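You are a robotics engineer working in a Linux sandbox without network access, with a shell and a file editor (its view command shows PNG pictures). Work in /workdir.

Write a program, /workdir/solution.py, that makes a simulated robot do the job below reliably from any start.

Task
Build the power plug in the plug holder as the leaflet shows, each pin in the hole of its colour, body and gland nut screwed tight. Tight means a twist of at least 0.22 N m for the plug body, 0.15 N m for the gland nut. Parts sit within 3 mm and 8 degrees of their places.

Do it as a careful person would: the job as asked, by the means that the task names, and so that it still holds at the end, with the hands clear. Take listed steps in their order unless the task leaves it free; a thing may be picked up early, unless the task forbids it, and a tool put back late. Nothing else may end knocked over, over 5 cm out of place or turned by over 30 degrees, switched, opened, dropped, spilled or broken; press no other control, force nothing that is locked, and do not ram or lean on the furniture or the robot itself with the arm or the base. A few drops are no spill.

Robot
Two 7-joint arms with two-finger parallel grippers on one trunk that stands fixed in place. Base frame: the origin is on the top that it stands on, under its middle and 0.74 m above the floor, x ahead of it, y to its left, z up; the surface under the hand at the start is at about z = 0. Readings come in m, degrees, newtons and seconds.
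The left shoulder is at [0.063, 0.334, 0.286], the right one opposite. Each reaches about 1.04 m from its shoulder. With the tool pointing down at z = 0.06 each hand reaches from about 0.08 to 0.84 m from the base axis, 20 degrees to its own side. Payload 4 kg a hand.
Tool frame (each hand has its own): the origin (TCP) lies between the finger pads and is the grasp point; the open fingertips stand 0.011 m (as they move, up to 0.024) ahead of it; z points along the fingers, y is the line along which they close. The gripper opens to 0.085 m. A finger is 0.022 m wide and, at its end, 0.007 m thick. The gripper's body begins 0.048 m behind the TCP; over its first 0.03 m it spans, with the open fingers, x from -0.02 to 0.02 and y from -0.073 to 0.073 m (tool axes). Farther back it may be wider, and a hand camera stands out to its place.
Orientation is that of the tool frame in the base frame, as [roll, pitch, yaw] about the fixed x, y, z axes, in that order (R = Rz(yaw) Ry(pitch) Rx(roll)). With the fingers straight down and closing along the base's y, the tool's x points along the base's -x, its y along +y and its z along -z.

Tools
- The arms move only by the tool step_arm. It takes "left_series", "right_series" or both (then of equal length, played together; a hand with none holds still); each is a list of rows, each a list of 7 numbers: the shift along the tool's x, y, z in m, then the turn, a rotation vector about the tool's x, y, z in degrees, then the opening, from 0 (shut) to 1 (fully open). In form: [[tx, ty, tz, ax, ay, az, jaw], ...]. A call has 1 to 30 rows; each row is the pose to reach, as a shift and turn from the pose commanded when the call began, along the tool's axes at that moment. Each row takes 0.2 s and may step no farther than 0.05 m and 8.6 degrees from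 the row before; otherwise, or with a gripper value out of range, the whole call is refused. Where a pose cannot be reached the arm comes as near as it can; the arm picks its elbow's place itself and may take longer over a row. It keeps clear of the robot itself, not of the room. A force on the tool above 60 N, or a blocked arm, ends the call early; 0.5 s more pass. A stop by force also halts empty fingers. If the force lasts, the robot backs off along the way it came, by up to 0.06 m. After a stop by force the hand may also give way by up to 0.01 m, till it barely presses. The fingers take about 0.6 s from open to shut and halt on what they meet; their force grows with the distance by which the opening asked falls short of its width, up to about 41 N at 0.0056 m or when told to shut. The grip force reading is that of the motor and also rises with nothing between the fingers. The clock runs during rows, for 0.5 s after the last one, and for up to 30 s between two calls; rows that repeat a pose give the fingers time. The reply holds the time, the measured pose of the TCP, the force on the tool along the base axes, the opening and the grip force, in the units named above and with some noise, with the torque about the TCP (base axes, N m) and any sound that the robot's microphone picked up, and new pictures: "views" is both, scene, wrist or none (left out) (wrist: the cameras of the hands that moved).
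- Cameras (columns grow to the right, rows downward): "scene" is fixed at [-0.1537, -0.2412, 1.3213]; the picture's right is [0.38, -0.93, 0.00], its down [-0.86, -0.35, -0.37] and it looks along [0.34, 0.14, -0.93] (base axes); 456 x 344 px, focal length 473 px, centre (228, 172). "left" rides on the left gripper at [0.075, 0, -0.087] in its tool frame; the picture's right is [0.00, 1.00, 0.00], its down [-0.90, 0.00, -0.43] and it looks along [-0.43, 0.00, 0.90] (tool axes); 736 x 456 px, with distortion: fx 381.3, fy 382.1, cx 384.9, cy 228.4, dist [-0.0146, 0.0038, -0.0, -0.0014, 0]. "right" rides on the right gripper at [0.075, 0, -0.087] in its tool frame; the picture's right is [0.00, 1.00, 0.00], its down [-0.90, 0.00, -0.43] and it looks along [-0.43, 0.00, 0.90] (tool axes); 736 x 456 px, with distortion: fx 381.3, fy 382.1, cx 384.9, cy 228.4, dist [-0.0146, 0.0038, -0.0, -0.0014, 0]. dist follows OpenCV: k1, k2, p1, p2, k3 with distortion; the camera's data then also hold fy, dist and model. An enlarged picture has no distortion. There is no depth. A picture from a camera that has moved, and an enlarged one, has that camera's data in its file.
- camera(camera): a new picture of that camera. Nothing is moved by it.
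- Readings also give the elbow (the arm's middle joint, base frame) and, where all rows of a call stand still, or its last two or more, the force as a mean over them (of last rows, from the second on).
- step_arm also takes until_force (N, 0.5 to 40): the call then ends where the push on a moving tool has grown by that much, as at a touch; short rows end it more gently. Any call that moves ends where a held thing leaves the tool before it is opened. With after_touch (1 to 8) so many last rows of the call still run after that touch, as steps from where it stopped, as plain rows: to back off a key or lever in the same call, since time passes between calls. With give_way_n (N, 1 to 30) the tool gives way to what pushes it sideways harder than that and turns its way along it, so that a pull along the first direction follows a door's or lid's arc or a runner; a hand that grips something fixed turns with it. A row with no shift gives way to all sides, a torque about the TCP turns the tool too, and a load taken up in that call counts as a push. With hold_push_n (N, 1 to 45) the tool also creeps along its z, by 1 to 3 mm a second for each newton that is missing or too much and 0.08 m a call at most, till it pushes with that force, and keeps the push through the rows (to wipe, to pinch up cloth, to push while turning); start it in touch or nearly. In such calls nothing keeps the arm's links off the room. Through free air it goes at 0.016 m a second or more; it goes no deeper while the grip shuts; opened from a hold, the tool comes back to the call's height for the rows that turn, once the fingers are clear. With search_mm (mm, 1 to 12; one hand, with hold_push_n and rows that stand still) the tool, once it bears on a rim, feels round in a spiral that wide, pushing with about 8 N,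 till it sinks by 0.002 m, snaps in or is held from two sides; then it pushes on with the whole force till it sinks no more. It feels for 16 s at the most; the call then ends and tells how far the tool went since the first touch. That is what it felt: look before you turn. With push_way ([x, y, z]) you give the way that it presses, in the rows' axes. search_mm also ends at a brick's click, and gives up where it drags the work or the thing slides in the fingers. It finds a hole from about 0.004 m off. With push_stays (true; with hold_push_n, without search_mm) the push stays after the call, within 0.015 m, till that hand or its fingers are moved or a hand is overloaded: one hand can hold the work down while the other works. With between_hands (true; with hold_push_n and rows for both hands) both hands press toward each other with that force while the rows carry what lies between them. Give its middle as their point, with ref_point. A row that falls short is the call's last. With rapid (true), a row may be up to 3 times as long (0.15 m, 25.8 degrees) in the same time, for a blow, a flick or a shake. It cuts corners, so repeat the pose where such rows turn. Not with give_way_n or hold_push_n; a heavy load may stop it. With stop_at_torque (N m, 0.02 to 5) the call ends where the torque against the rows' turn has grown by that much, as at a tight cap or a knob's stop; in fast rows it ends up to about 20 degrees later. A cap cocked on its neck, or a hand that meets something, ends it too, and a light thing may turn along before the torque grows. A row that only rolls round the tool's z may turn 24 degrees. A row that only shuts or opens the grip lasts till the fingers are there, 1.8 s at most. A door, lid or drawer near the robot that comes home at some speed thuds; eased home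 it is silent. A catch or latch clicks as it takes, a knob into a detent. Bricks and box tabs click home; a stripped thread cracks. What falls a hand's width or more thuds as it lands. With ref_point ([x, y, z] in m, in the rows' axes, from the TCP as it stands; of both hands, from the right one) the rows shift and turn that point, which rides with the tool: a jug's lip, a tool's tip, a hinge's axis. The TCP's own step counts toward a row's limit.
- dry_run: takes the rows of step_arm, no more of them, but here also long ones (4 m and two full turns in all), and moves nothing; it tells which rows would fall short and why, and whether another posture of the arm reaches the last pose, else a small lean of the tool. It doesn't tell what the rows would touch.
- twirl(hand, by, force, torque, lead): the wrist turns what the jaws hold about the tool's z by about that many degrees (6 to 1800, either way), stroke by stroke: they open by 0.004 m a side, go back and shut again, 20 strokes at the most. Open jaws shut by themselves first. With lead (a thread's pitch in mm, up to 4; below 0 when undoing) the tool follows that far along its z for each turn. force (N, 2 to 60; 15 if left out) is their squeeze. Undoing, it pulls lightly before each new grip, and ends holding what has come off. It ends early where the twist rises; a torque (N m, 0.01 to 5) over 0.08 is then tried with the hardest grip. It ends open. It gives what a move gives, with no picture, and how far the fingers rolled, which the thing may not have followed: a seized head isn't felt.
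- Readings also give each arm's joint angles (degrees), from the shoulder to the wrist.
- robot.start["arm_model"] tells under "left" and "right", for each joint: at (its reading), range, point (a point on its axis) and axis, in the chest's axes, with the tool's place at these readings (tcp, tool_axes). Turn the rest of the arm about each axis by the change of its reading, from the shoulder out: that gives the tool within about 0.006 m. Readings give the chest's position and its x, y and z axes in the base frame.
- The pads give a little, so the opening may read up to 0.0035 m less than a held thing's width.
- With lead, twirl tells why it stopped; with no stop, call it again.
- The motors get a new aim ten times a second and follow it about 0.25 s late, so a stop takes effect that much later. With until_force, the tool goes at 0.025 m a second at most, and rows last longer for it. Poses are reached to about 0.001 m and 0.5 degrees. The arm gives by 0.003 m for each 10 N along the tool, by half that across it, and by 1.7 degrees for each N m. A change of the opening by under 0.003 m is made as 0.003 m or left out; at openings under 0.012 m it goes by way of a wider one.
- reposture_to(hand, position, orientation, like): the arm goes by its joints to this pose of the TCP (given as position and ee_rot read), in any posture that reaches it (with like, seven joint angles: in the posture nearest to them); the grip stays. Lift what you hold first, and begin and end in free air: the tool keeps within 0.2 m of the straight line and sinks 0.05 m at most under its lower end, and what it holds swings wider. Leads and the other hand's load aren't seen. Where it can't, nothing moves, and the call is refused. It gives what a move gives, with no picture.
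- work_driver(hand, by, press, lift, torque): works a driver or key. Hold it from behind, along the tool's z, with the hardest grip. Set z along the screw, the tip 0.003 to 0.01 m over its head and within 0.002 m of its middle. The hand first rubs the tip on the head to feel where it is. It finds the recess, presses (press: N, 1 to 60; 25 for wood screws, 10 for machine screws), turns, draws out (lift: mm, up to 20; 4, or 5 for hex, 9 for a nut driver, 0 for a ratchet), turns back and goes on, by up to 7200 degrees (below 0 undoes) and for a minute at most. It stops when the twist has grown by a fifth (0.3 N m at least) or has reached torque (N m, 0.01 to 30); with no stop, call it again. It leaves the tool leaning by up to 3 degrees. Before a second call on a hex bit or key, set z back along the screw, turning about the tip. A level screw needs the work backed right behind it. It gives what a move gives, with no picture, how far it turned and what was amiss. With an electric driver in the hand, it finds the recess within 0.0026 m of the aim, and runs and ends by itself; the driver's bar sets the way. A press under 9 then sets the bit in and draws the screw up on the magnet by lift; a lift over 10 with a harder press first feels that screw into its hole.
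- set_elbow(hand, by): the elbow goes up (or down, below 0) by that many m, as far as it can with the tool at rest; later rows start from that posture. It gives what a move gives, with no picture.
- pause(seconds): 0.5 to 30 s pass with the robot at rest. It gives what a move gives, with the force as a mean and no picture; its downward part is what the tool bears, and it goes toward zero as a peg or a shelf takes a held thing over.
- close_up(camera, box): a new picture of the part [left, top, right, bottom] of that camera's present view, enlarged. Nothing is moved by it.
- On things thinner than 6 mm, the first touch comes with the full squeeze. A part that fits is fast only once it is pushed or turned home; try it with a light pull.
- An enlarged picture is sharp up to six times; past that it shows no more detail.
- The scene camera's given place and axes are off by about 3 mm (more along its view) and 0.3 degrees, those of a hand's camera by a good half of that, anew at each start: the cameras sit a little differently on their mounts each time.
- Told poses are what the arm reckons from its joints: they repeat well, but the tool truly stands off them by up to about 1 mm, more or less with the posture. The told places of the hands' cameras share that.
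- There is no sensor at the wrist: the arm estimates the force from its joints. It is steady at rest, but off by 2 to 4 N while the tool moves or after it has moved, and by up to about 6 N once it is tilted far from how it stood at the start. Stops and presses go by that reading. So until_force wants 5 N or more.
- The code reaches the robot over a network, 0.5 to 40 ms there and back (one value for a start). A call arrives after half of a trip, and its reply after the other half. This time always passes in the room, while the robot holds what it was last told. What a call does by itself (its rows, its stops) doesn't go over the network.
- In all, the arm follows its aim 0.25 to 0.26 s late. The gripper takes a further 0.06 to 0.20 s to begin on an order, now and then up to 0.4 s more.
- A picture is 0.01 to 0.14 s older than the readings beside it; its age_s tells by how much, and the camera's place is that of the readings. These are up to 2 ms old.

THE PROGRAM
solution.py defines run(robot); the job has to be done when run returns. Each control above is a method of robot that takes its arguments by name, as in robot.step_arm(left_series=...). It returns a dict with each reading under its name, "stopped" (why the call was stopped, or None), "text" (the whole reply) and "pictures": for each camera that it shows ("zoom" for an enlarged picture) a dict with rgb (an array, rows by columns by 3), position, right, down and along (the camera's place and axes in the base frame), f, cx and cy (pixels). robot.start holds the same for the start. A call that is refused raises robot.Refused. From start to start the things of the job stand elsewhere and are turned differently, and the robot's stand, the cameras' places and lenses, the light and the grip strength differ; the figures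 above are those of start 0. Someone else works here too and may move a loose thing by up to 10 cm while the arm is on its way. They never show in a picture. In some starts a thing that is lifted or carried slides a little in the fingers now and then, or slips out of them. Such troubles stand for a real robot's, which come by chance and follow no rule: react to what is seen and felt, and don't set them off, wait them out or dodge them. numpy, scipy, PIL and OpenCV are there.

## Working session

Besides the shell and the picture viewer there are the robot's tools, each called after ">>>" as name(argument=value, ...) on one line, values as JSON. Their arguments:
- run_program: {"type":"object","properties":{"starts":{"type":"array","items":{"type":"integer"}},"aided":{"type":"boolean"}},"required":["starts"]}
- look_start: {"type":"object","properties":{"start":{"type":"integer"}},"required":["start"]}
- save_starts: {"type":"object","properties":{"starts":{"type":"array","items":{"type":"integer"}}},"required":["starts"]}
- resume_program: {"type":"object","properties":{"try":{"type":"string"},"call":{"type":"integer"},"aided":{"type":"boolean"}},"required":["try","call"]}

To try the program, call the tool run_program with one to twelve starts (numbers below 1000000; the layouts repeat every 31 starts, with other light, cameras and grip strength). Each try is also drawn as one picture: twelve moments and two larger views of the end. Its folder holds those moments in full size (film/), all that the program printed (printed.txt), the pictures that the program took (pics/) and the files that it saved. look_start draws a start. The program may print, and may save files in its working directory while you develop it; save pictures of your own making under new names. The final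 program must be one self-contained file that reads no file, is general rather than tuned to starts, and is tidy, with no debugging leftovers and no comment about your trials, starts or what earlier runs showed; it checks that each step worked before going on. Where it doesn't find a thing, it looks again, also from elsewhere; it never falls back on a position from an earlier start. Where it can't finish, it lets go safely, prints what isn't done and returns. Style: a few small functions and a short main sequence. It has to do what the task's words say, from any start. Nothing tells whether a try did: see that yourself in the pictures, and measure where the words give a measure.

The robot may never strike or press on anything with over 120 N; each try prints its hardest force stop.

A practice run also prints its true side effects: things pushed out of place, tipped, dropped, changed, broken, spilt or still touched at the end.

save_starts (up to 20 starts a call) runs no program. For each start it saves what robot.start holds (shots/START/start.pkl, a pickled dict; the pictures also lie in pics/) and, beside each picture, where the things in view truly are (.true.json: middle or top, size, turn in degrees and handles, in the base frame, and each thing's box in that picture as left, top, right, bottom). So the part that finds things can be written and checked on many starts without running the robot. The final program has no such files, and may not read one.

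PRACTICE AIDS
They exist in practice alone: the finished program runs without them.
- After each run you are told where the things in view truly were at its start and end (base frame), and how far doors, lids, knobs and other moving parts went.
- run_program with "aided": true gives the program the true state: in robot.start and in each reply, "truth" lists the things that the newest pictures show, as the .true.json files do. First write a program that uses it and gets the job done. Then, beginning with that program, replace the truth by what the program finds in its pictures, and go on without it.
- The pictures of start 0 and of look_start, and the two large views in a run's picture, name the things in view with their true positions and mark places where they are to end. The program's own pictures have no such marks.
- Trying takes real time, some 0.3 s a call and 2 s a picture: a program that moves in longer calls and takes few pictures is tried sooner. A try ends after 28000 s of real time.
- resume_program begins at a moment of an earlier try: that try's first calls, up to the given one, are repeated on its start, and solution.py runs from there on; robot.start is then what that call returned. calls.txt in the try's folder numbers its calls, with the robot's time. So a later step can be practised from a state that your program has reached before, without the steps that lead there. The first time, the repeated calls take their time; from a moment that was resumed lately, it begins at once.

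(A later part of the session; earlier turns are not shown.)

```bash
cd /workdir && c() { sed -E 's/\[0\.[0-9, .]*(, [0-9.]+, [0-9.]+, [0-9.]+\])/\1/' | cut -c1-190; }; sed -n '/ 609.9 #383/,/ 726.2/p' runs/060_start92/log.txt | grep -v travel | c; echo; sed -n '/1105.8 #578 STATE draw/,+3p' runs/060_start101/log.txt | c;  grep -B14 -m1 "STATE draw grommet" runs/060_start101/log.txt | c; grep -A12 "1117.6 #588 PRINT" runs/060_start101/log.txt | c
```

```text
 609.9 #383 sight body True o99 [0.65] [-0.1  3.5 -0.6  0.9 -0.3 -0. ] [361.5 102.5  29.6] yaw 96.7 tilt 90 true [362. 102.  29.] yaw 97 tilt 90 [0.1s]
 609.9 #383 STATE draw body
 623.2 #387    step_arm STOP stopped in row 9 (right hand): until_force [1.5 0.2 2.5] z 0.0822 []
 632.6 #391 draw body from [362. 102.  30.] right lean 0 yaw -180 cost -4.67 at [336.82 238.76  82.71] [7.2s]
 632.6 #391 STATE find_again body
 643.7 #398 search 2 body [362. 110.  29.] tilt 90; true [361. 112.  29.] yaw 28 tilt 108  [[0.9, 0.6, -6.2], [-0.3, -0.6, 1.4]] [2.8s]
 643.7 #398 plan body None [0.1s]
 654.1 #402 sight body True o102 , 0.23, 0.39, 0.2] [-1.1  0.6  1.7  1.9  3.4  0. ] [361.3 111.5  29.8] yaw 99.7 tilt 108 true [361. 112.  29.] yaw 28 tilt 108 [1.9s]
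 654.1 #402 STATE draw body
 670.5 #406    step_arm STOP stopped in row 10 (right hand): until_force [ 1.  -0.3  1.8] z 0.0895 []
 680.0 #410 draw body from [361. 111.  30.] right lean 0 yaw -210 cost -4.71 at [336.73 248.4   93.85] [7.8s]
 680.0 #410 STATE find_again body
 690.6 #417 search 2 body [362. 111.  29.] tilt 90; true [361. 112.  29.] yaw 27 tilt 108  [[0.9, 0.6, -6.2], [-0.6, -0.6, 1.9]] [2.4s]
 690.6 #417 plan body None [0.1s]
 700.4 #421 sight body True o105 , 0.24, 0.43, 0.19] [-0.6  0.4  1.4  2.1  3.4  0. ] [361.4 112.2  29.4] yaw 99.5 tilt 108 true [361. 112.  29.] yaw 27 tilt 108 [1.9s]
 700.4 #421 STATE draw body
 716.7 #425    step_arm STOP stopped in row 10 (right hand): until_force [1.2 0.1 2.9] z 0.0893 []
 726.2 #429 draw body from [361. 112.  29.] right lean 0 yaw -210 cost -4.71 at [336.77 249.06  93.43] [7.7s]

1105.8 #578 STATE draw grommet
1105.8 #578 draw TROUBLE neither hand has room there 
1105.8 #578 PRINT Trying again: neither hand has room there.
1105.8 #578 STATE find_again grommet
1066.4 #552 plan grommet left lean 0 yaw -158 cost 0.22 at [ 347.38 -314.26   40.69] [0.4s]
1071.4 #553    travel left glide  5.0s [ 66.  69.   0.  19.   0.  92. -88.] off [ 0.  1. -1.  0.]
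1072.4 #555 sight grommet True o133 [0.66] [ 0.5 -1.5 -0.7 -0.1  0.1 -0. ] [ 347.7 -315.8   11.8] yaw -7.6 tilt 0 true [ 347. -315.   13.] yaw -158 tilt 0 [0.1s]
1074.5 #558 sight grommet True o134 [0.65] [-0.5 -0.1 -0.2 -0.1  0.  -0. ] [ 347.2 -315.9   11.5] yaw -7.6 tilt 0 true [ 347. -315.   13.] yaw -158 tilt 0 [0.1s]
1079.5 #562 DROP grommet [ 409. -201.   73.]
1085.2 #565    travel left glide  5.7s [ 54.  54.  -0.  65.  -1.  61. -82.] off [-1.  3. -1. 22.]
1085.2 #565 PRINT Trying again: the grommet slipped out of the fingers.
1085.2 #565 STATE find_again grommet
1089.3 #567    travel left glide  4.1s [ 72.  33.   6.  51.  20.  86. -67.] off [ 5. 11. -7.  3.]
1090.4 #569 search 1 grommet [ 675. -161.   14.] tilt 90; true [ 379. -153.   13.] yaw -120 tilt 82  [[0.6, 0.7, -4.3], [-0.8, -0.3, -1.0]] [0.5s]
1090.4 #569 plan grommet None [0.0s]
1104.8 #576    travel right JOINTS  14.4s [ 20.  24.  -1.  66.  10.  66. -22.] off [-0. -1.  0.  0.]
1105.8 #578 search 1   [[0.6, 0.7, -4.3], [-0.8, -0.3, -1.0]] [0.4s]
1105.8 #578 plan grommet None [0.1s]
1105.8 #578 STATE draw grommet
1117.6 #588 PRINT Trying again: neither hand has room there.
1117.6 #588 STATE find_again grommet
1124.7 #590    travel right glide  7.1s [ 19.  17.  -2.  76.  10.  64. -23.] off [ 0.  0. -0.  0.]
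1125.7 #592 search 1 grommet [ 380. -153.   14.] tilt 90; true [ 379. -153.   13.] yaw -120 tilt 82  [[0.6, 0.7, -4.3], [-0.8, -0.3, -1.0]] [0.3s]
1125.7 #592 plan grommet right lean 45 yaw -257 cost 0.62 at [ 384.79 -173.66   30.03] [1.3s]
1130.9 #593    travel right glide  5.2s [-14.  39.   2. 116. -46.  62. -25.] off [-0.  0. -0. -0.]
1131.9 #595 sight grommet True o141 , 0.32, 0.7, 0.28] [ 0.5 -0.7  0.4 -3.1 -9.1  0. ] [ 379.4 -153.5   13. ] yaw -74.0 tilt 81 true [ 379. -153.   13.] yaw -120 tilt 82 [0.8s]
1131.9 #595 plan grommet right lean 45 yaw -254 cost 0.42 at [ 385.3  -173.81   30.98] [1.7s]
1135.4 #596    travel right glide  3.5s [-13.  39.   2. 113. -44.  63. -26.] off [ 0.  1. -0.  0.]
1136.4 #598 sight grommet True o142 , 0.24, 0.67, 0.29] [ 0.4  0.2 -0.3 -1.3 -9.   0. ] [ 379.5 -153.1   13.1] yaw -73.8 tilt 81 true [ 379. -153.   13.] yaw -120 tilt 82 [0.8s]
1139.1 #601 sight grommet True o143 [0.7] [-0.1 -0.2  0.1 -0.2  0.2  0. ] [ 379.3 -153.3   13.1] yaw -73.8 tilt 81 true [ 379. -153.   13.] yaw -120 tilt 82 [0.1s]
1150.6 #607    step_arm STOP stopped in row 8 (right hand): the held thing left the tool [1.2 2.  1.5] z 0.1162 []
1150.6 #607    travel right glide  5.6s [  1.  46. -38. 104. -16.  45.  67.] off [-34. -37.  23. -55.]
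```

```bash
cd /workdir && wc -l src/* && cat dev/build.sh && ls runs | tail -15 && cat src/1_geometry.py src/2_shapes.py
```

```text
  110 src/1_geometry.py
  148 src/2_shapes.py
  168 src/3_vision.py
  185 src/4_room.py
   96 src/5_finding.py
  257 src/6_hand.py
  622 src/7_job.py
 1586 total
cd /workdir; cat src/[1-6]*.py > dev/core.py
if [ -f src/7_job.py ]; then cat src/[1-7]*.py > dev/full.py; cat dev/full.py "$@" > solution.py; python3 -c "import solution"; fi
057_start81
058_start88
059_start87
060_start100
060_start101
060_start102
060_start103
060_start92
060_start93
060_start94
060_start95
060_start96
060_start97
060_start98
060_start99
"""Builds the power plug in its holder.

Every part is a turned shape of known outline. The hand cameras find the parts by colour and silhouette, and
measure them by fitting their edges. Each part is measured again in the fingers, together with the plug below it,
just before it goes in, and once more after it was let go.
"""
import contextlib
import copy
import heapq
import itertools
import warnings
from dataclasses import dataclass
from functools import cached_property

import cv2
import numpy as np
from scipy.ndimage import binary_dilation, binary_erosion, binary_fill_holes, binary_opening, distance_transform_edt, label
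from scipy.optimize import linear_sum_assignment
from scipy.spatial import KDTree
from scipy.spatial.transform import Rotation, Slerp

inv = np.linalg.inv
warnings.filterwarnings("ignore", "Gimbal lock")


class Trouble(Exception):
    """A step did not work out."""


class Refusal(Trouble):
    """The robot would not make a move."""


# ---------------------------------------------------------------- poses

def frame(position=(0, 0, 0), rotation=np.eye(3)):
    pose = np.eye(4)
    pose[:3, :3], pose[:3, 3] = rotation, position
    return pose


def turn(axes, degrees):
    return frame(rotation=Rotation.from_euler(axes, degrees, degrees=True).as_matrix())


def lift(z):
    return frame((0, 0, z))


def pointing(yaw, lean):
    """Fingers down with the camera towards -x, leant about the closing line, then turned about the vertical."""
    return turn("yz", [180 - lean, yaw])


def carry(pose, points):
    return np.asarray(points) @ pose[:3, :3].T + pose[:3, 3]


def nudge(six, pivot=np.eye(4)):
    """The motion by a shift and a rotation vector, both in the axes of the pivot."""
    return pivot @ frame(six[:3], Rotation.from_rotvec(six[3:]).as_matrix()) @ inv(pivot)


def rotvec(pose):
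    return Rotation.from_matrix(pose[..., :3, :3]).as_rotvec(degrees=True)


def tilt(pose):
    return np.degrees(np.arccos(np.clip(pose[2, 2], -1, 1)))


def heading(pose):
    return np.degrees(np.arctan2(pose[1, 0] - pose[0, 1], pose[0, 0] + pose[1, 1]))


def paced(poses, step):
    """Poses along the chain of the given ones, after its first, no more than the step and 8 degrees apart."""
    points, spins = poses[:, :3, 3], Rotation.from_matrix(poses[:, :3, :3])
    angles = np.degrees((spins[:-1].inv() * spins[1:]).magnitude())
    times = np.cumsum([0, *np.maximum(np.linalg.norm(np.diff(points, axis=0), axis=1) / step, angles / 8) + 1e-6])
    ticks = np.linspace(0, times[-1], int(np.ceil(times[-1])) + 1)[1:]
    points = np.transpose([np.interp(ticks, times, values) for values in points.T])
    return np.array([frame(point, spin) for point, spin in zip(points, Slerp(times, spins)(ticks).as_matrix())])


def between(a, b, step):
    """Postures from one to the other, in which no joint turns by more than the step."""
    return np.linspace(a, b, 2 + int(np.abs(b - a).max() / step))


def shortest_chain(points, passable):
    """The numbers of the points that lead from the first to the second by passable legs, or None."""
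    lengths = 0.3 + np.linalg.norm(points - points[:, None], axis=2)
    lengths[1, 1], queue, reached, tries = 0, [(0, 0, [0, 0])], set(), 0
    while queue and tries < 400:
        _, length, chain = heapq.heappop(queue)
        tries += chain[-1] not in reached
        if chain[-1] not in reached and passable(chain[-2:]):
            if chain[-1] == 1:
                return chain[1:]
            reached.add(chain[-1])
            for point, leg in enumerate(lengths[chain[-1]]):
                heapq.heappush(queue, (length + leg + 1.5 * lengths[point, 1], length + leg, chain + [point]))
    return None


def wrap(angle, period=360):
    return (angle + period / 2) % period - period / 2


# ---------------------------------------------------------------- the parts' shapes (mm, z up, keys towards +x)

def circle(r, z, x=0.0, y=0.0):
    """A circle as short pieces of edge."""
    angles = np.linspace(0, 2 * np.pi, int(np.clip(3 * r, 14, 60)), endpoint=False)[:, None] + [-0.01, 0.01]
    return np.stack([x + r * np.cos(angles), y + r * np.sin(angles), z + 0 * angles], -1)


def line(*corners):
    """A chain of lines as short pieces of edge."""
    pieces = []
    for a, b in itertools.pairwise(np.array(corners, float)):
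        length = np.linalg.norm(b - a)
        count = int(np.clip(length / 1.2, 2, 24))
        pieces.append(a + (b - a) * ((np.arange(count)[:, None] + 0.5) / count + np.array([-0.1, 0.1]) / length)[..., None])
    return np.concatenate(pieces)


def mirrored(*corners):
    return np.concatenate([line(*corners), line(*corners) * [1, -1, 1]])


class Shape:
    """A turned shape.

    outline: its section as (radius, height); corners given as lists show no rim.
    blocks: what it takes up, as (half length, half width, rounding, bottom, top).
    marks: further edges.  slot: half width and bottom of a cut through the wall."""

    def __init__(self, outline, blocks, marks=(), slot=(0, 0)):
        self.outline, self.blocks, self.slot = np.array(outline, float), np.array(blocks) / 1000, slot
        self.radius, self.height = self.blocks[:, 2].max(), self.blocks[:, 4].max()
        section = cv2.fillPoly(np.zeros((1000, 700), np.uint8), [np.int32(10 * self.outline + [0, 50])], 1)
        self.section = cv2.erode(section, np.ones((5, 5)))
        rims = [circle(*corner) for corner in outline if isinstance(corner, tuple)]
        self.fixed = np.concatenate([*(rim[~self.in_slot(rim[:, 0])] for rim in rims), *marks])
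        rounds = circle(7, 0)[:, 0] / 7
        self.hulls = [np.vstack([r * rounds + np.sign(rounds) * [a, b, 0] + [0, 0, z] for z in ends]) for a, b, r, *ends in self.blocks]
        self.hull = np.vstack(self.hulls)

    def in_slot(self, mm):
        return (mm[..., 0] > 0) & (np.abs(mm[..., 1]) < self.slot[0]) & (mm[..., 2] > self.slot[1])

    def holds(self, points):
        mm = 1000 * points
        row = np.clip(10 * mm[..., 2] + 50.5, 0, 999).astype(int)
        column = np.clip(10 * np.hypot(mm[..., 0], mm[..., 1]) + 0.5, 0, 699).astype(int)
        return (self.section[row, column] > 0) & ~self.in_slot(mm)

    def edges(self, eye):
        """Its rims and marks, and its flanks as they show from the eye, in m."""
        pieces = [self.fixed]
        away, bearing = 1000 * np.hypot(eye[0], eye[1]) + 1e-6, np.arctan2(eye[1], eye[0])
        for (r0, z0), (r1, z1) in itertools.pairwise(self.outline):
            cosine = (r0 + (r1 - r0) / (z1 - z0) * (1000 * eye[2] - z0)) / away if z1 - z0 > 2 else 1
            for angle in bearing + np.arccos(cosine) * np.array([-1, 1]) if abs(cosine) < 0.9 else ():
                pieces.append(line(*[(r * np.cos(angle), r * np.sin(angle), z) for r, z in ((r0, z0), (r1, z1))]))
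        return np.concatenate(pieces) / 1000


class Rack(Shape):
    def holds(self, points):
        return block_gap(points, self.blocks[-1]) < -0.0003


class Pin(Shape):
    def __init__(self, shaft, length):
        head = [(6.7, -21), (6.7, -18.6), (5.5, -18.6), (5.5, -2), (4.05, 0), (2.75, 0)]
        super().__init__([[0, 0], [shaft / 2, 0], [shaft, 2], [shaft, length - 21], *((r, length + z) for r, z in head),
                          [2.75, length - 8], [0, length - 8]],
                         [(0, 0, shaft, 0, length - 21), (0, 0, 6.7, length - 21, length - 18), (0, 0, 5.5, length - 18, length)],
                         marks=4 * [circle(shaft, 0.75 * shaft)])  # the tip tells most about how a held pin has swung


class Fingers:
    """The fingers at an opening, in the tool frame (m)."""
    OPEN = 0.085

    def __init__(self, opening):
        self.half = opening / 2
        self.tip = np.sqrt(0.0565 ** 2 - (self.half - 0.0058) ** 2) - 0.0323

    def holds(self, points):
        x, y, back = np.abs(points[..., 0]), np.abs(points[..., 1]) - self.half, self.tip - points[..., 2]
        pad = (x < 0.0115) & (y > 0) & (y < np.where(back > 0.005, 0.014, 0.0075)) & (back > -0.0005)
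        return pad | ((x < 0.02) & (back > 0.04) & (y > np.interp(points[..., 2], [-0.05, -0.02], [-self.half, 0])))

    def edges(self, eye):
        """The edges of the pads when fully open, as the hand's own camera sees them."""
        return np.concatenate([mirrored((11, 49.1, 5), (11, 49.1, -26.8), (11, 43.94, -26.8)),
                               mirrored((11, 43.94, 5), (11, 43.94, -26.8), (-11, 43.94, -26.8)),
                               mirrored((-11, 42.66, -26.8), (-11, 42.66, 5)),
                               mirrored((-6, 42.66, 10.6), (6, 42.66, 10.6)),
                               mirrored((10, 43.7, 8.5), (10, 48.1, 8.5))]) / 1000

    def balls(self):
        """Balls (x, y, z, radius) that cover the hand, with a margin."""
        half, tip = self.half, self.tip
        side = [(x, half + y, tip - back, 0.0015) for x in (-0.0105, 0, 0.0105)
                for y, back in ((0.0005, 0.0015), (0.0065, 0.0015), (0.012, 0.008))]
        side += [(x, half + 0.007, tip - back, 0.008) for x in (-0.005, 0.005) for back in (0.016, 0.03)]
        side += [(0, half + 0.018, tip - 0.05, 0.023), (0, 0.6 * half + 0.032, -0.055, 0.022),
                 (0, 0.056, -0.075, 0.023), (0.05, 0.026, -0.146, 0.034)]
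        middle = [(0, 0, -0.088, 0.042), (0, 0, -0.122, 0.048), (0.08, 0, -0.097, 0.027), (0.052, 0, -0.11, 0.02)]
        return np.array(side + [(x, -y, z, r) for x, y, z, r in side] + middle)


class Bare:
    """Only the edges of a shape: it hides nothing."""

    def __init__(self, shape):
        self.edges = shape.edges

    def holds(self, points):
        return np.zeros(points.shape[:-1], bool)


HOLES = [(15.15 * np.cos(a), 15.15 * np.sin(a)) for a in np.radians(72 * np.arange(5))]  # in the order of the colours
PIN_COLOURS = {"green": (25, 140, 55), "brown": (125, 70, 30), "black": (30, 32, 32), "grey": (140, 145, 148), "blue": (20, 85, 190)}
SOCKETS = [frame((0, 0.038 * place, 0.0065)) for place in range(-2, 3)]

HOLDER = Shape([[29.85, 10], [38.2, 10], (38.2, 35), (30.9, 35), (29.85, 30.6), (29.85, 10)],
               [(44, 50, 6, 0, 10), (0, 0, 38.2, 0, 35)],
               [mirrored((44, 56, 10), (-44, 56, 10)), mirrored((50, 50, 10), (50, 0, 10)),
                mirrored((-50, 50, 10), (-50, 0, 10)), mirrored((36.9, 9.8, 35), (29.9, 7.9, 35)),
                mirrored((38.3, 0, 10), (38.3, 6.9, 10), (48.25, 6.9, 10), (48.25, 0, 10)),
                *(circle(4, 11.8, x, y) for x in (-40, 40) for y in (-46, 46))], slot=(10.5, 0))
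RACK = Rack([[0, 0]], [(17, 112, 0, 0, 4), (13.5, 95, 0, 0, 36)], [mirrored((13.5, 0, 36), (13.5, 95, 36), (-13.5, 95, 36), (-13.5, 0, 36))])
SHELL = Shape([(24.9, 0), (28.8, 0), [28.8, 39], [29.55, 40.5], (29.55, 47), (25.7, 47), (25.7, 63.3), (25, 64), (23.8, 64),
               (23.1, 63.2), (23.1, 44), (20, 44), [20, 41], [24.9, 41]],
              [(0, 0, 29.5, 0, 47), (0, 0, 25.7, 0, 64)],
              [mirrored((24.9, 6.5, 47), (24.9, 6.5, 63.3), (22.4, 6.2, 63.9), (22.2, 6.2, 47)),
               mirrored((28.2, 6.7, 20), (33, 6.7, 20), (33, 0, 20)), mirrored((33, 6.7, 20), (33, 6.7, 1), (33, 0, 1))],
              slot=(7, 47.5))
CARRIER = Shape([[0, 0], [21.4, 0], (22.55, 1.2), (22.55, 30), [0, 30]], [(0, 0, 22.5, 0, 30)],
                [*(circle(7.08, 30, *hole) for hole in HOLES), circle(5.55, 30, *HOLES[0]),
                 *(circle(4.53, 30, *hole) for hole in HOLES[1:]), circle(4.3, 0, *HOLES[0]),
                 *(circle(3.3, 0, *hole) for hole in HOLES[1:]), mirrored((22, 5.35, 30), (24.8, 5.35, 30), (24.8, 0, 30))])
PIN, EARTH_PIN = Pin(2.75, 83), Pin(3.8, 85)
RETAINER = Shape([[0, 0], (24.25, 0.2), (24.25, 11.6), [0, 11.6]], [(0, 0, 24.2, 0, 12)],
                 [circle(5.95, 11.4, *hole) for hole in HOLES])
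RING = Shape([(26.1, 0.2), (29.45, 0.2), (29.45, 7.6), (26.1, 7.6)], [(0, 0, 29.5, 0, 8)])
BODY = Shape([(26.8, 0), (29.4, 0), (29.4, 42), (18.7, 62.5), [18.7, 64.5], [17.2, 64.5], (17.2, 78.8), (14.6, 78.8), [14.6, 60],
              [26.8, 40]], [(0, 0, 29.5, 0, 42), (0, 0, 24.5, 0, 52), (0, 0, 19.5, 0, 63), (0, 0, 17.3, 0, 79)])
CAGE = Shape([(11.85, 0), (14.1, 0), (14.1, 23.4), [13.4, 24], (12.9, 24), (11.85, 23)], [(0, 0, 14.1, 0, 24)])
GROMMET = Shape([[7, 0], [10.7, 0], (11.35, 0.7), [11.35, 16], (13.45, 16), (13.45, 24.3), [12.4, 25], [7.8, 25], (7.05, 24.2)],
                [(0, 0, 11.4, 0, 16), (0, 0, 13.5, 16, 25)])
NUT = Shape([[18, 0], (22.5, 0), (22.5, 28.4), (20.1, 33), (8.92, 33), (8.92, 28.5), [18, 28.5]], [(0, 0, 22.5, 0, 33)])
```

```bash
cd /workdir && cat src/3_vision.py src/5_finding.py
```

```text
# ---------------------------------------------------------------- measuring by edges

class Camera:
    """A pinhole camera with the lens of the picture."""

    def __init__(self, picture, pose):
        self.lens = np.array([[picture["f"], 0, picture["cx"]], [0, picture.get("fy", picture["f"]), picture["cy"]], [0, 0, 1.0]])
        self.lens[:2, 2] -= 0.5
        self.size, self.pose = np.array(picture["rgb"].shape[1::-1]), pose

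    eye = property(lambda self: self.pose[:3, 3])

    def but(self, **changes):
        changed = copy.copy(self)
        vars(changed).update(changes)
        return changed

    def pixels(self, points):
        seen = (np.asarray(points) - self.eye) @ self.pose[:3, :3] @ self.lens.T
        return seen[..., :2] / np.maximum(seen[..., 2:], 1e-6)

    def at_height(self, pixels, z):
        rays = np.insert(np.asarray(pixels, float), 2, 1, axis=-1) @ inv(self.lens).T @ self.pose[:3, :3].T
        return self.eye + rays * ((z - self.eye[2]) / rays[..., 2:])

    def pixel_size(self, point):
        """In mm, at the point."""
        return 1000 * (point - self.eye) @ self.pose[:3, 2] / self.lens[0, 0]

    def shows(self, pixels, border=2):
        return ((pixels >= border) & (pixels < self.size - border)).all(-1)


class View(Camera):
    """A picture together with its camera."""

    def __init__(self, picture, pose):
        super().__init__(picture, pose)
        self.rgb = np.ascontiguousarray(picture["rgb"])
        if "dist" in picture:
            self.rgb = cv2.undistort(self.rgb, self.lens, np.array(picture["dist"], float))
        tone = cv2.GaussianBlur(np.sqrt(self.rgb.astype(np.float32) / 255 + 0.01), (0, 0), 0.8)
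        self.slopes = [cv2.Sobel(tone, cv2.CV_32F, i, 1 - i, scale=1 / 8) for i in (1, 0)]

    @cached_property
    def masks(self):
        """Where the picture shows the mat, and where each colour of the parts."""
        smooth = cv2.GaussianBlur(self.rgb.astype(np.float32) / 255, (0, 0), 0.5)
        hue, saturation, value = cv2.split(cv2.cvtColor(smooth, cv2.COLOR_RGB2HSV))
        teal = (hue > 138) & (hue < 182) & (saturation > 0.4) & (value > 0.15)
        tint, rich, bright = np.percentile([hue[teal], saturation[teal], value[teal]], 60, axis=1) if teal.any() else (160, 0.6, 0.5)
        pale, dark = saturation < 0.58 * rich, value < 0.5 * bright
        mat = (np.abs(hue - tint) < 15) & ~pale & (value > 0.3 * bright)
        masks = {"mat": mat, "any": ~mat, "light": pale & ~dark, "black": dark, "yellow": ~pale & ~dark & (hue > 17) & (hue < 90),
                 "red": binary_dilation(~pale & (value > 0.3 * bright) & (np.abs(wrap(hue + 3)) < 20))}
        return {name: mask.astype(np.float32) for name, mask in masks.items()}

    @cached_property
    def maps(self):
        """At half size, how clearly an edge runs in each of twelve directions."""
        du, dv = (cv2.resize(slope, None, fx=0.5, fy=0.5, interpolation=cv2.INTER_AREA) for slope in self.slopes)
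        power = [np.linalg.norm(du * np.cos(a) + dv * np.sin(a), axis=2) for a in np.arange(12) * np.pi / 12]
        clear = [np.maximum(power[i] - power[i - 6], 0) for i in range(12)]
        return np.stack([cv2.GaussianBlur(c / (c + 0.015), (0, 0), 1.0) for c in clear])

    def contrast(self, edges, offsets):
        """How sharply the colour changes across the edges, and not along them, so many pixels beside them."""
        pixels, normals = (values[:, None] for values in traces(self, edges))
        du, dv = (sample(slope, pixels + offsets[:, None] * normals) for slope in self.slopes)
        across = np.linalg.norm(du * normals[..., :1] + dv * normals[..., 1:], axis=-1)
        along = np.linalg.norm(dv * normals[..., :1] - du * normals[..., 1:], axis=-1)
        return np.maximum(across - along, 0)


def sample(image, pixels):
    grid = pixels.reshape(-1, pixels.shape[-2], 2).astype(np.float32)
    return cv2.remap(image, grid, None, cv2.INTER_LINEAR).reshape(pixels.shape[:-1] + image.shape[2:])


def visible_edges(view, pieces, hiding=()):
    """The edges of the (shape, pose) pieces that neither they nor the hiding ones cover."""
    edges = np.concatenate([carry(pose, shape.edges(carry(inv(pose), view.eye))) for shape, pose in pieces])
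    edges = edges[view.shows(view.pixels(edges[:, 0]))]
    rays = view.eye - edges[:, 0]
    steps = np.r_[0.0004:0.004:0.0006, 0.004:np.linalg.norm(rays, axis=1).max(initial=0) - 0.04:0.0016][:, None, None]
    probes = edges[:, 0] + steps * rays / np.linalg.norm(rays, axis=1, keepdims=True)
    free = np.ones(len(edges), bool)
    for shape, pose in [*pieces, *hiding]:
        free &= ~shape.holds(carry(inv(pose), probes)).any(0)
    return edges[free]


def traces(view, edges):
    """Where the edges lie in the picture, and their normals there."""
    ends = view.pixels(edges)
    normals = (ends[:, 1] - ends[:, 0])[:, ::-1] * [1, -1]
    return ends.mean(1), normals / (np.linalg.norm(normals, axis=1, keepdims=True) + 1e-9)


def sway(view, points, pivot):
    """How the points move in the picture with each of the six motions about the pivot."""
    return np.stack([view.pixels(carry(nudge(six, pivot), points)) - view.pixels(points) for six in 1e-5 * np.eye(6)], -1) / 1e-5


def best_shift(view, edges, pivot, spread):
    """The motion, within the spread, whose shift in the picture lays the edges on most contrast."""
    pixels, normals = traces(view, edges)
    gain = sway(view, edges[:, 0], pivot).mean(0) * spread
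    cover = gain @ gain.T + np.eye(2)
    wide, high = np.minimum(1.5 * np.sqrt(np.diag(cover)), 100).astype(int)
    maps = np.pad(view.maps, ((0, 0), (high, high + 1), (wide, wide + 1)))
    kinds = np.round(np.arctan2(normals[:, 1], normals[:, 0]) * 12 / np.pi).astype(int) % 12
    corners = np.round((pixels - 0.5) / 2).astype(int)
    votes = sum(maps[kind, v:v + 2 * high + 1, u:u + 2 * wide + 1] for kind, (u, v) in zip(kinds, corners))
    shifts = 2.0 * np.stack(np.meshgrid(np.arange(-wide, wide + 1), np.arange(-high, high + 1)), -1)
    votes = votes * (1 - 0.02 * np.sum(shifts @ inv(cover) * shifts, -1))
    return spread * (gain.T @ np.linalg.solve(cover, shifts.reshape(-1, 2)[votes.argmax()]))


def fit(view, pieces, pivot, spread, hiding=()):
    """The share of the pieces' edges that the picture shows, and the motion that lays them there.

    The spread holds the doubt about the pose, in mm and degrees along the axes of the pivot."""
    spread, six = np.r_[np.array(spread[:3]) / 1000, np.radians(spread[3:])], np.zeros(6)
    for width in (None, 6, 4, 2.5, 1.5):
        edges = visible_edges(view, [(shape, nudge(six, pivot) @ pose) for shape, pose in pieces], hiding)
        if len(edges) < 20:
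            return 0.0, np.eye(4)
        if width is None:
            six = best_shift(view, edges, pivot, spread * [1, 1, 1, 0, 0, 0])
            continue
        gain = np.einsum("ni,nij->nj", traces(view, edges)[1], sway(view, edges[:, 0], pivot)) * spread
        offsets, step = np.linspace(-3 * width, 3 * width, 31), np.zeros(6)
        contrast = view.contrast(edges, offsets)
        for _ in range(6):
            near = contrast ** 2 * np.exp(-0.5 * ((offsets - (gain @ step)[:, None]) / width) ** 2) + 1e-12
            weight = near.max(1) / (near.max(1) + 0.015 ** 2) / width ** 2
            pull = gain.T @ (weight * (near @ offsets) / near.sum(1)) - 4 * six / (spread + 1e-12)
            step = np.linalg.solve(gain.T * weight @ gain + 4 * np.eye(6), pull)
        six = six + step * spread
    peak = contrast[:, 12:19].max(1)
    return np.mean(peak / (peak + 0.01) * (peak >= 0.8 * contrast[:, 5:26].max(1))), nudge(six, pivot)


def measure(view, shape, poses, spread, hiding=()):
    """The best score, and its pose, of a shape that is fitted from each of the poses."""
    fits = [fit(view, [(shape, pose)], pose @ lift(shape.height / 2), spread, hiding) for pose in poses]
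    return best((score, motion @ pose) for (score, motion), pose in zip(fits, poses))


def likely_spins(view, shape, pose, hiding):
    """The few turns of the pose about its axis at which the picture shows most of the shape's edges."""
    poses = np.array([pose @ turn("z", angle) for angle in range(0, 360, 3)])
    peaks = [view.contrast(visible_edges(view, [(shape, pose)], hiding), np.arange(-4, 5)).max(1) for pose in poses]
    votes = np.array([np.sum(peak / (peak + 0.01) - 0.4) for peak in peaks])
    votes[(votes < np.roll(votes, 1)) | (votes < np.roll(votes, -1))] = -np.inf
    return poses[np.argsort(-votes)[:3]]


def best(results):
    return max(results, key=lambda result: result[0])


def colour_costs(view, patches):
    """How unlike each of the five patches of points is to each pin colour."""
    seen = np.median(sample(view.rgb, view.pixels(patches)), axis=1)
    known = np.array(list(PIN_COLOURS.values()), float)
    return np.linalg.norm(seen[:, None] / seen.mean() - known / known.mean(), axis=2)


# ---------------------------------------------------------------- finding things on the mat

def silhouette(camera, shape, pose):
    mask = np.zeros(camera.size[::-1], np.uint8)
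    for hull in shape.hulls:
        corners = np.clip(camera.pixels(carry(pose, hull)), -3000, 3000)
        cv2.fillConvexPoly(mask, cv2.convexHull(np.int32(16 * corners)), 1, shift=4)
    return mask


def match(view, thing, pose, reach=3, grain=1):
    """How well the thing's colour gives way to the mat at its silhouette, and the pose within reach where it does best.

    Reach and grain are in mm. The score is 1 at best, 0 where the place is hidden, and below 0 where there is only mat."""
    points = carry(pose, thing.shape.hull)
    pixels, middle, reach = view.pixels(points), points.mean(0), reach // grain
    scale = view.pixel_size(middle) / grain
    if scale <= 0 or not view.shows(pixels).any() or np.ptp(pixels) * scale > 2000:
        return 0.0, pose
    size = np.int32(scale * np.ptp(pixels, axis=0)) + 14
    crop = np.array([[scale, 0, 7 - scale * pixels[:, 0].min()], [0, scale, 7 - scale * pixels[:, 1].min()], [0, 0, 1]])
    inside = silhouette(view.but(lens=crop @ view.lens, size=size), thing.shape, pose)
    depth = cv2.distanceTransform(inside, cv2.DIST_L2, 3) - cv2.distanceTransform(1 - inside, cv2.DIST_L2, 3)
    rim, surround = (depth > 1.2) & (depth < 3), (depth < -1.5) & (depth > -5)
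    colour, mat = (cv2.warpAffine(view.masks[name], crop[:2] + [0, 0, reach], size + 2 * reach) for name in (thing.colour, "mat"))
    filled, free, empty = (cv2.matchTemplate(mask, np.float32(band / band.sum()), cv2.TM_CCORR)
                           for mask, band in ((colour, rim), (mat, surround), (mat * (1 - colour), rim)))
    _, score, _, shift = cv2.minMaxLoc(filled * free - 0.7 * empty)
    return score, frame(view.at_height(view.pixels(middle) + (np.array(shift) - reach) / scale, middle[2]) - middle) @ pose


def patches(view, thing, others, bench):
    """The middle, and the doubt about it (mm), of each patch of the thing's colour that the others don't explain.

    A patch that runs into what stands round the mat is also cut off at the mat's edge."""
    mask = np.uint8(view.masks[thing.colour])
    for other in others:
        mask[binary_dilation(silhouette(view, other.shape, other.pose), iterations=2)] = 0
    off_mat, size = Bench.CELL * distance_transform_edt(~bench.mat), 1000 * np.ptp(thing.shape.hull, axis=0).max()
    inland = binary_erosion(bench.mat)[bench.cells(view.at_height(np.indices(view.size).T, 0))]
    boxes = np.vstack([cv2.connectedComponentsWithStats(some)[2][1:] for some in (mask, mask * inland)])
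    for left, top, width, height, area in np.unique(boxes, axis=0):
        middle = view.at_height([left + width / 2, top + height / 2], 0.015)
        scale = view.pixel_size(middle)
        extent = scale * max(width, height)
        if 0.3 * size < extent < 2.5 * size + 30 and area * scale ** 2 > 4 * size and off_mat[bench.cells(middle)] < 0.07:
            yield middle * [1, 1, 0], int(min(10 + abs(extent - size) / 2, 70))


def laid(shape):
    """The pose of a shape that lies on its side, along x."""
    return lift(shape.radius) @ turn("y", 90) @ lift(-shape.height / 2)


def flipped(shape, pose):
    return pose @ lift(shape.height) @ turn("x", 180)


def rests(shape):
    """The poses in which a shape can rest on the mat at the origin."""
    spins = [turn("z", angle) for angle in range(0, 360, 15)]
    if shape in (HOLDER, RACK):
        return spins[:12]
    if shape.height < shape.radius:
        return spins[:1]
    return [spins[0], flipped(shape, spins[0])] * (not isinstance(shape, Pin)) + [spin @ laid(shape) for spin in spins]


def tumbles(thing):
    """The poses in which a fallen thing may lie at its place: any way up, and propped up on any side."""
    shape, poses = thing.shape, [thing.pose, flipped(thing.shape, thing.pose)][:len(rests(thing.shape))]
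    propped = [turn("zxz", [-yaw, 15, yaw]) @ pose for yaw in range(0, 360, 60) for pose in poses]
    for pose in rests(shape) + propped:
        x, y, _ = thing.centre - carry(pose, (0, 0, shape.height / 2))
        poses.append(frame((x, y, -carry(pose, shape.hull)[:, 2].min())) @ pose)
    return poses


def find(thing, views, bench, least):
    """The pose in which the thing shows best in one view and is not missing in another, or None."""
    found = [(least, None)]
    others = bench.others([thing])
    for view in views:
        for middle, reach in patches(view, thing, others, bench):
            guesses = [match(view, thing, frame(middle) @ rest, reach, grain=2) for rest in rests(thing.shape)]
            for score, pose in (guesses[0], best(guesses)):
                pivot = frame(carry(pose, (0, 0, thing.shape.height / 2)))
                free = isinstance(thing.shape, Pin) or all(other.gap(pivot[:3, 3]) > 0.004 for other in others)
                free &= all(np.linalg.norm(pivot[:2, 3] - foot[:2]) > 0.05 for foot in bench.feet)
                if score > 0.15 and free and all(np.linalg.norm(pivot[:3, 3] - miss) > 0.015 for miss in thing.mistaken):
                    pose = best(match(view, thing, nudge([0, 0, 0, 0, 0, angle], pivot) @ pose, 6) for angle in np.arange(-4, 5) / 30)[1]
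                    scores = [match(other, thing, pose)[0] for other in views]
                    found.append((max(scores) + min(0, *scores) + 0.04 * (tilt(pose) < 45) - 0.15 * (tilt(pose) > 135), pose))
    return best(found)[1]
```

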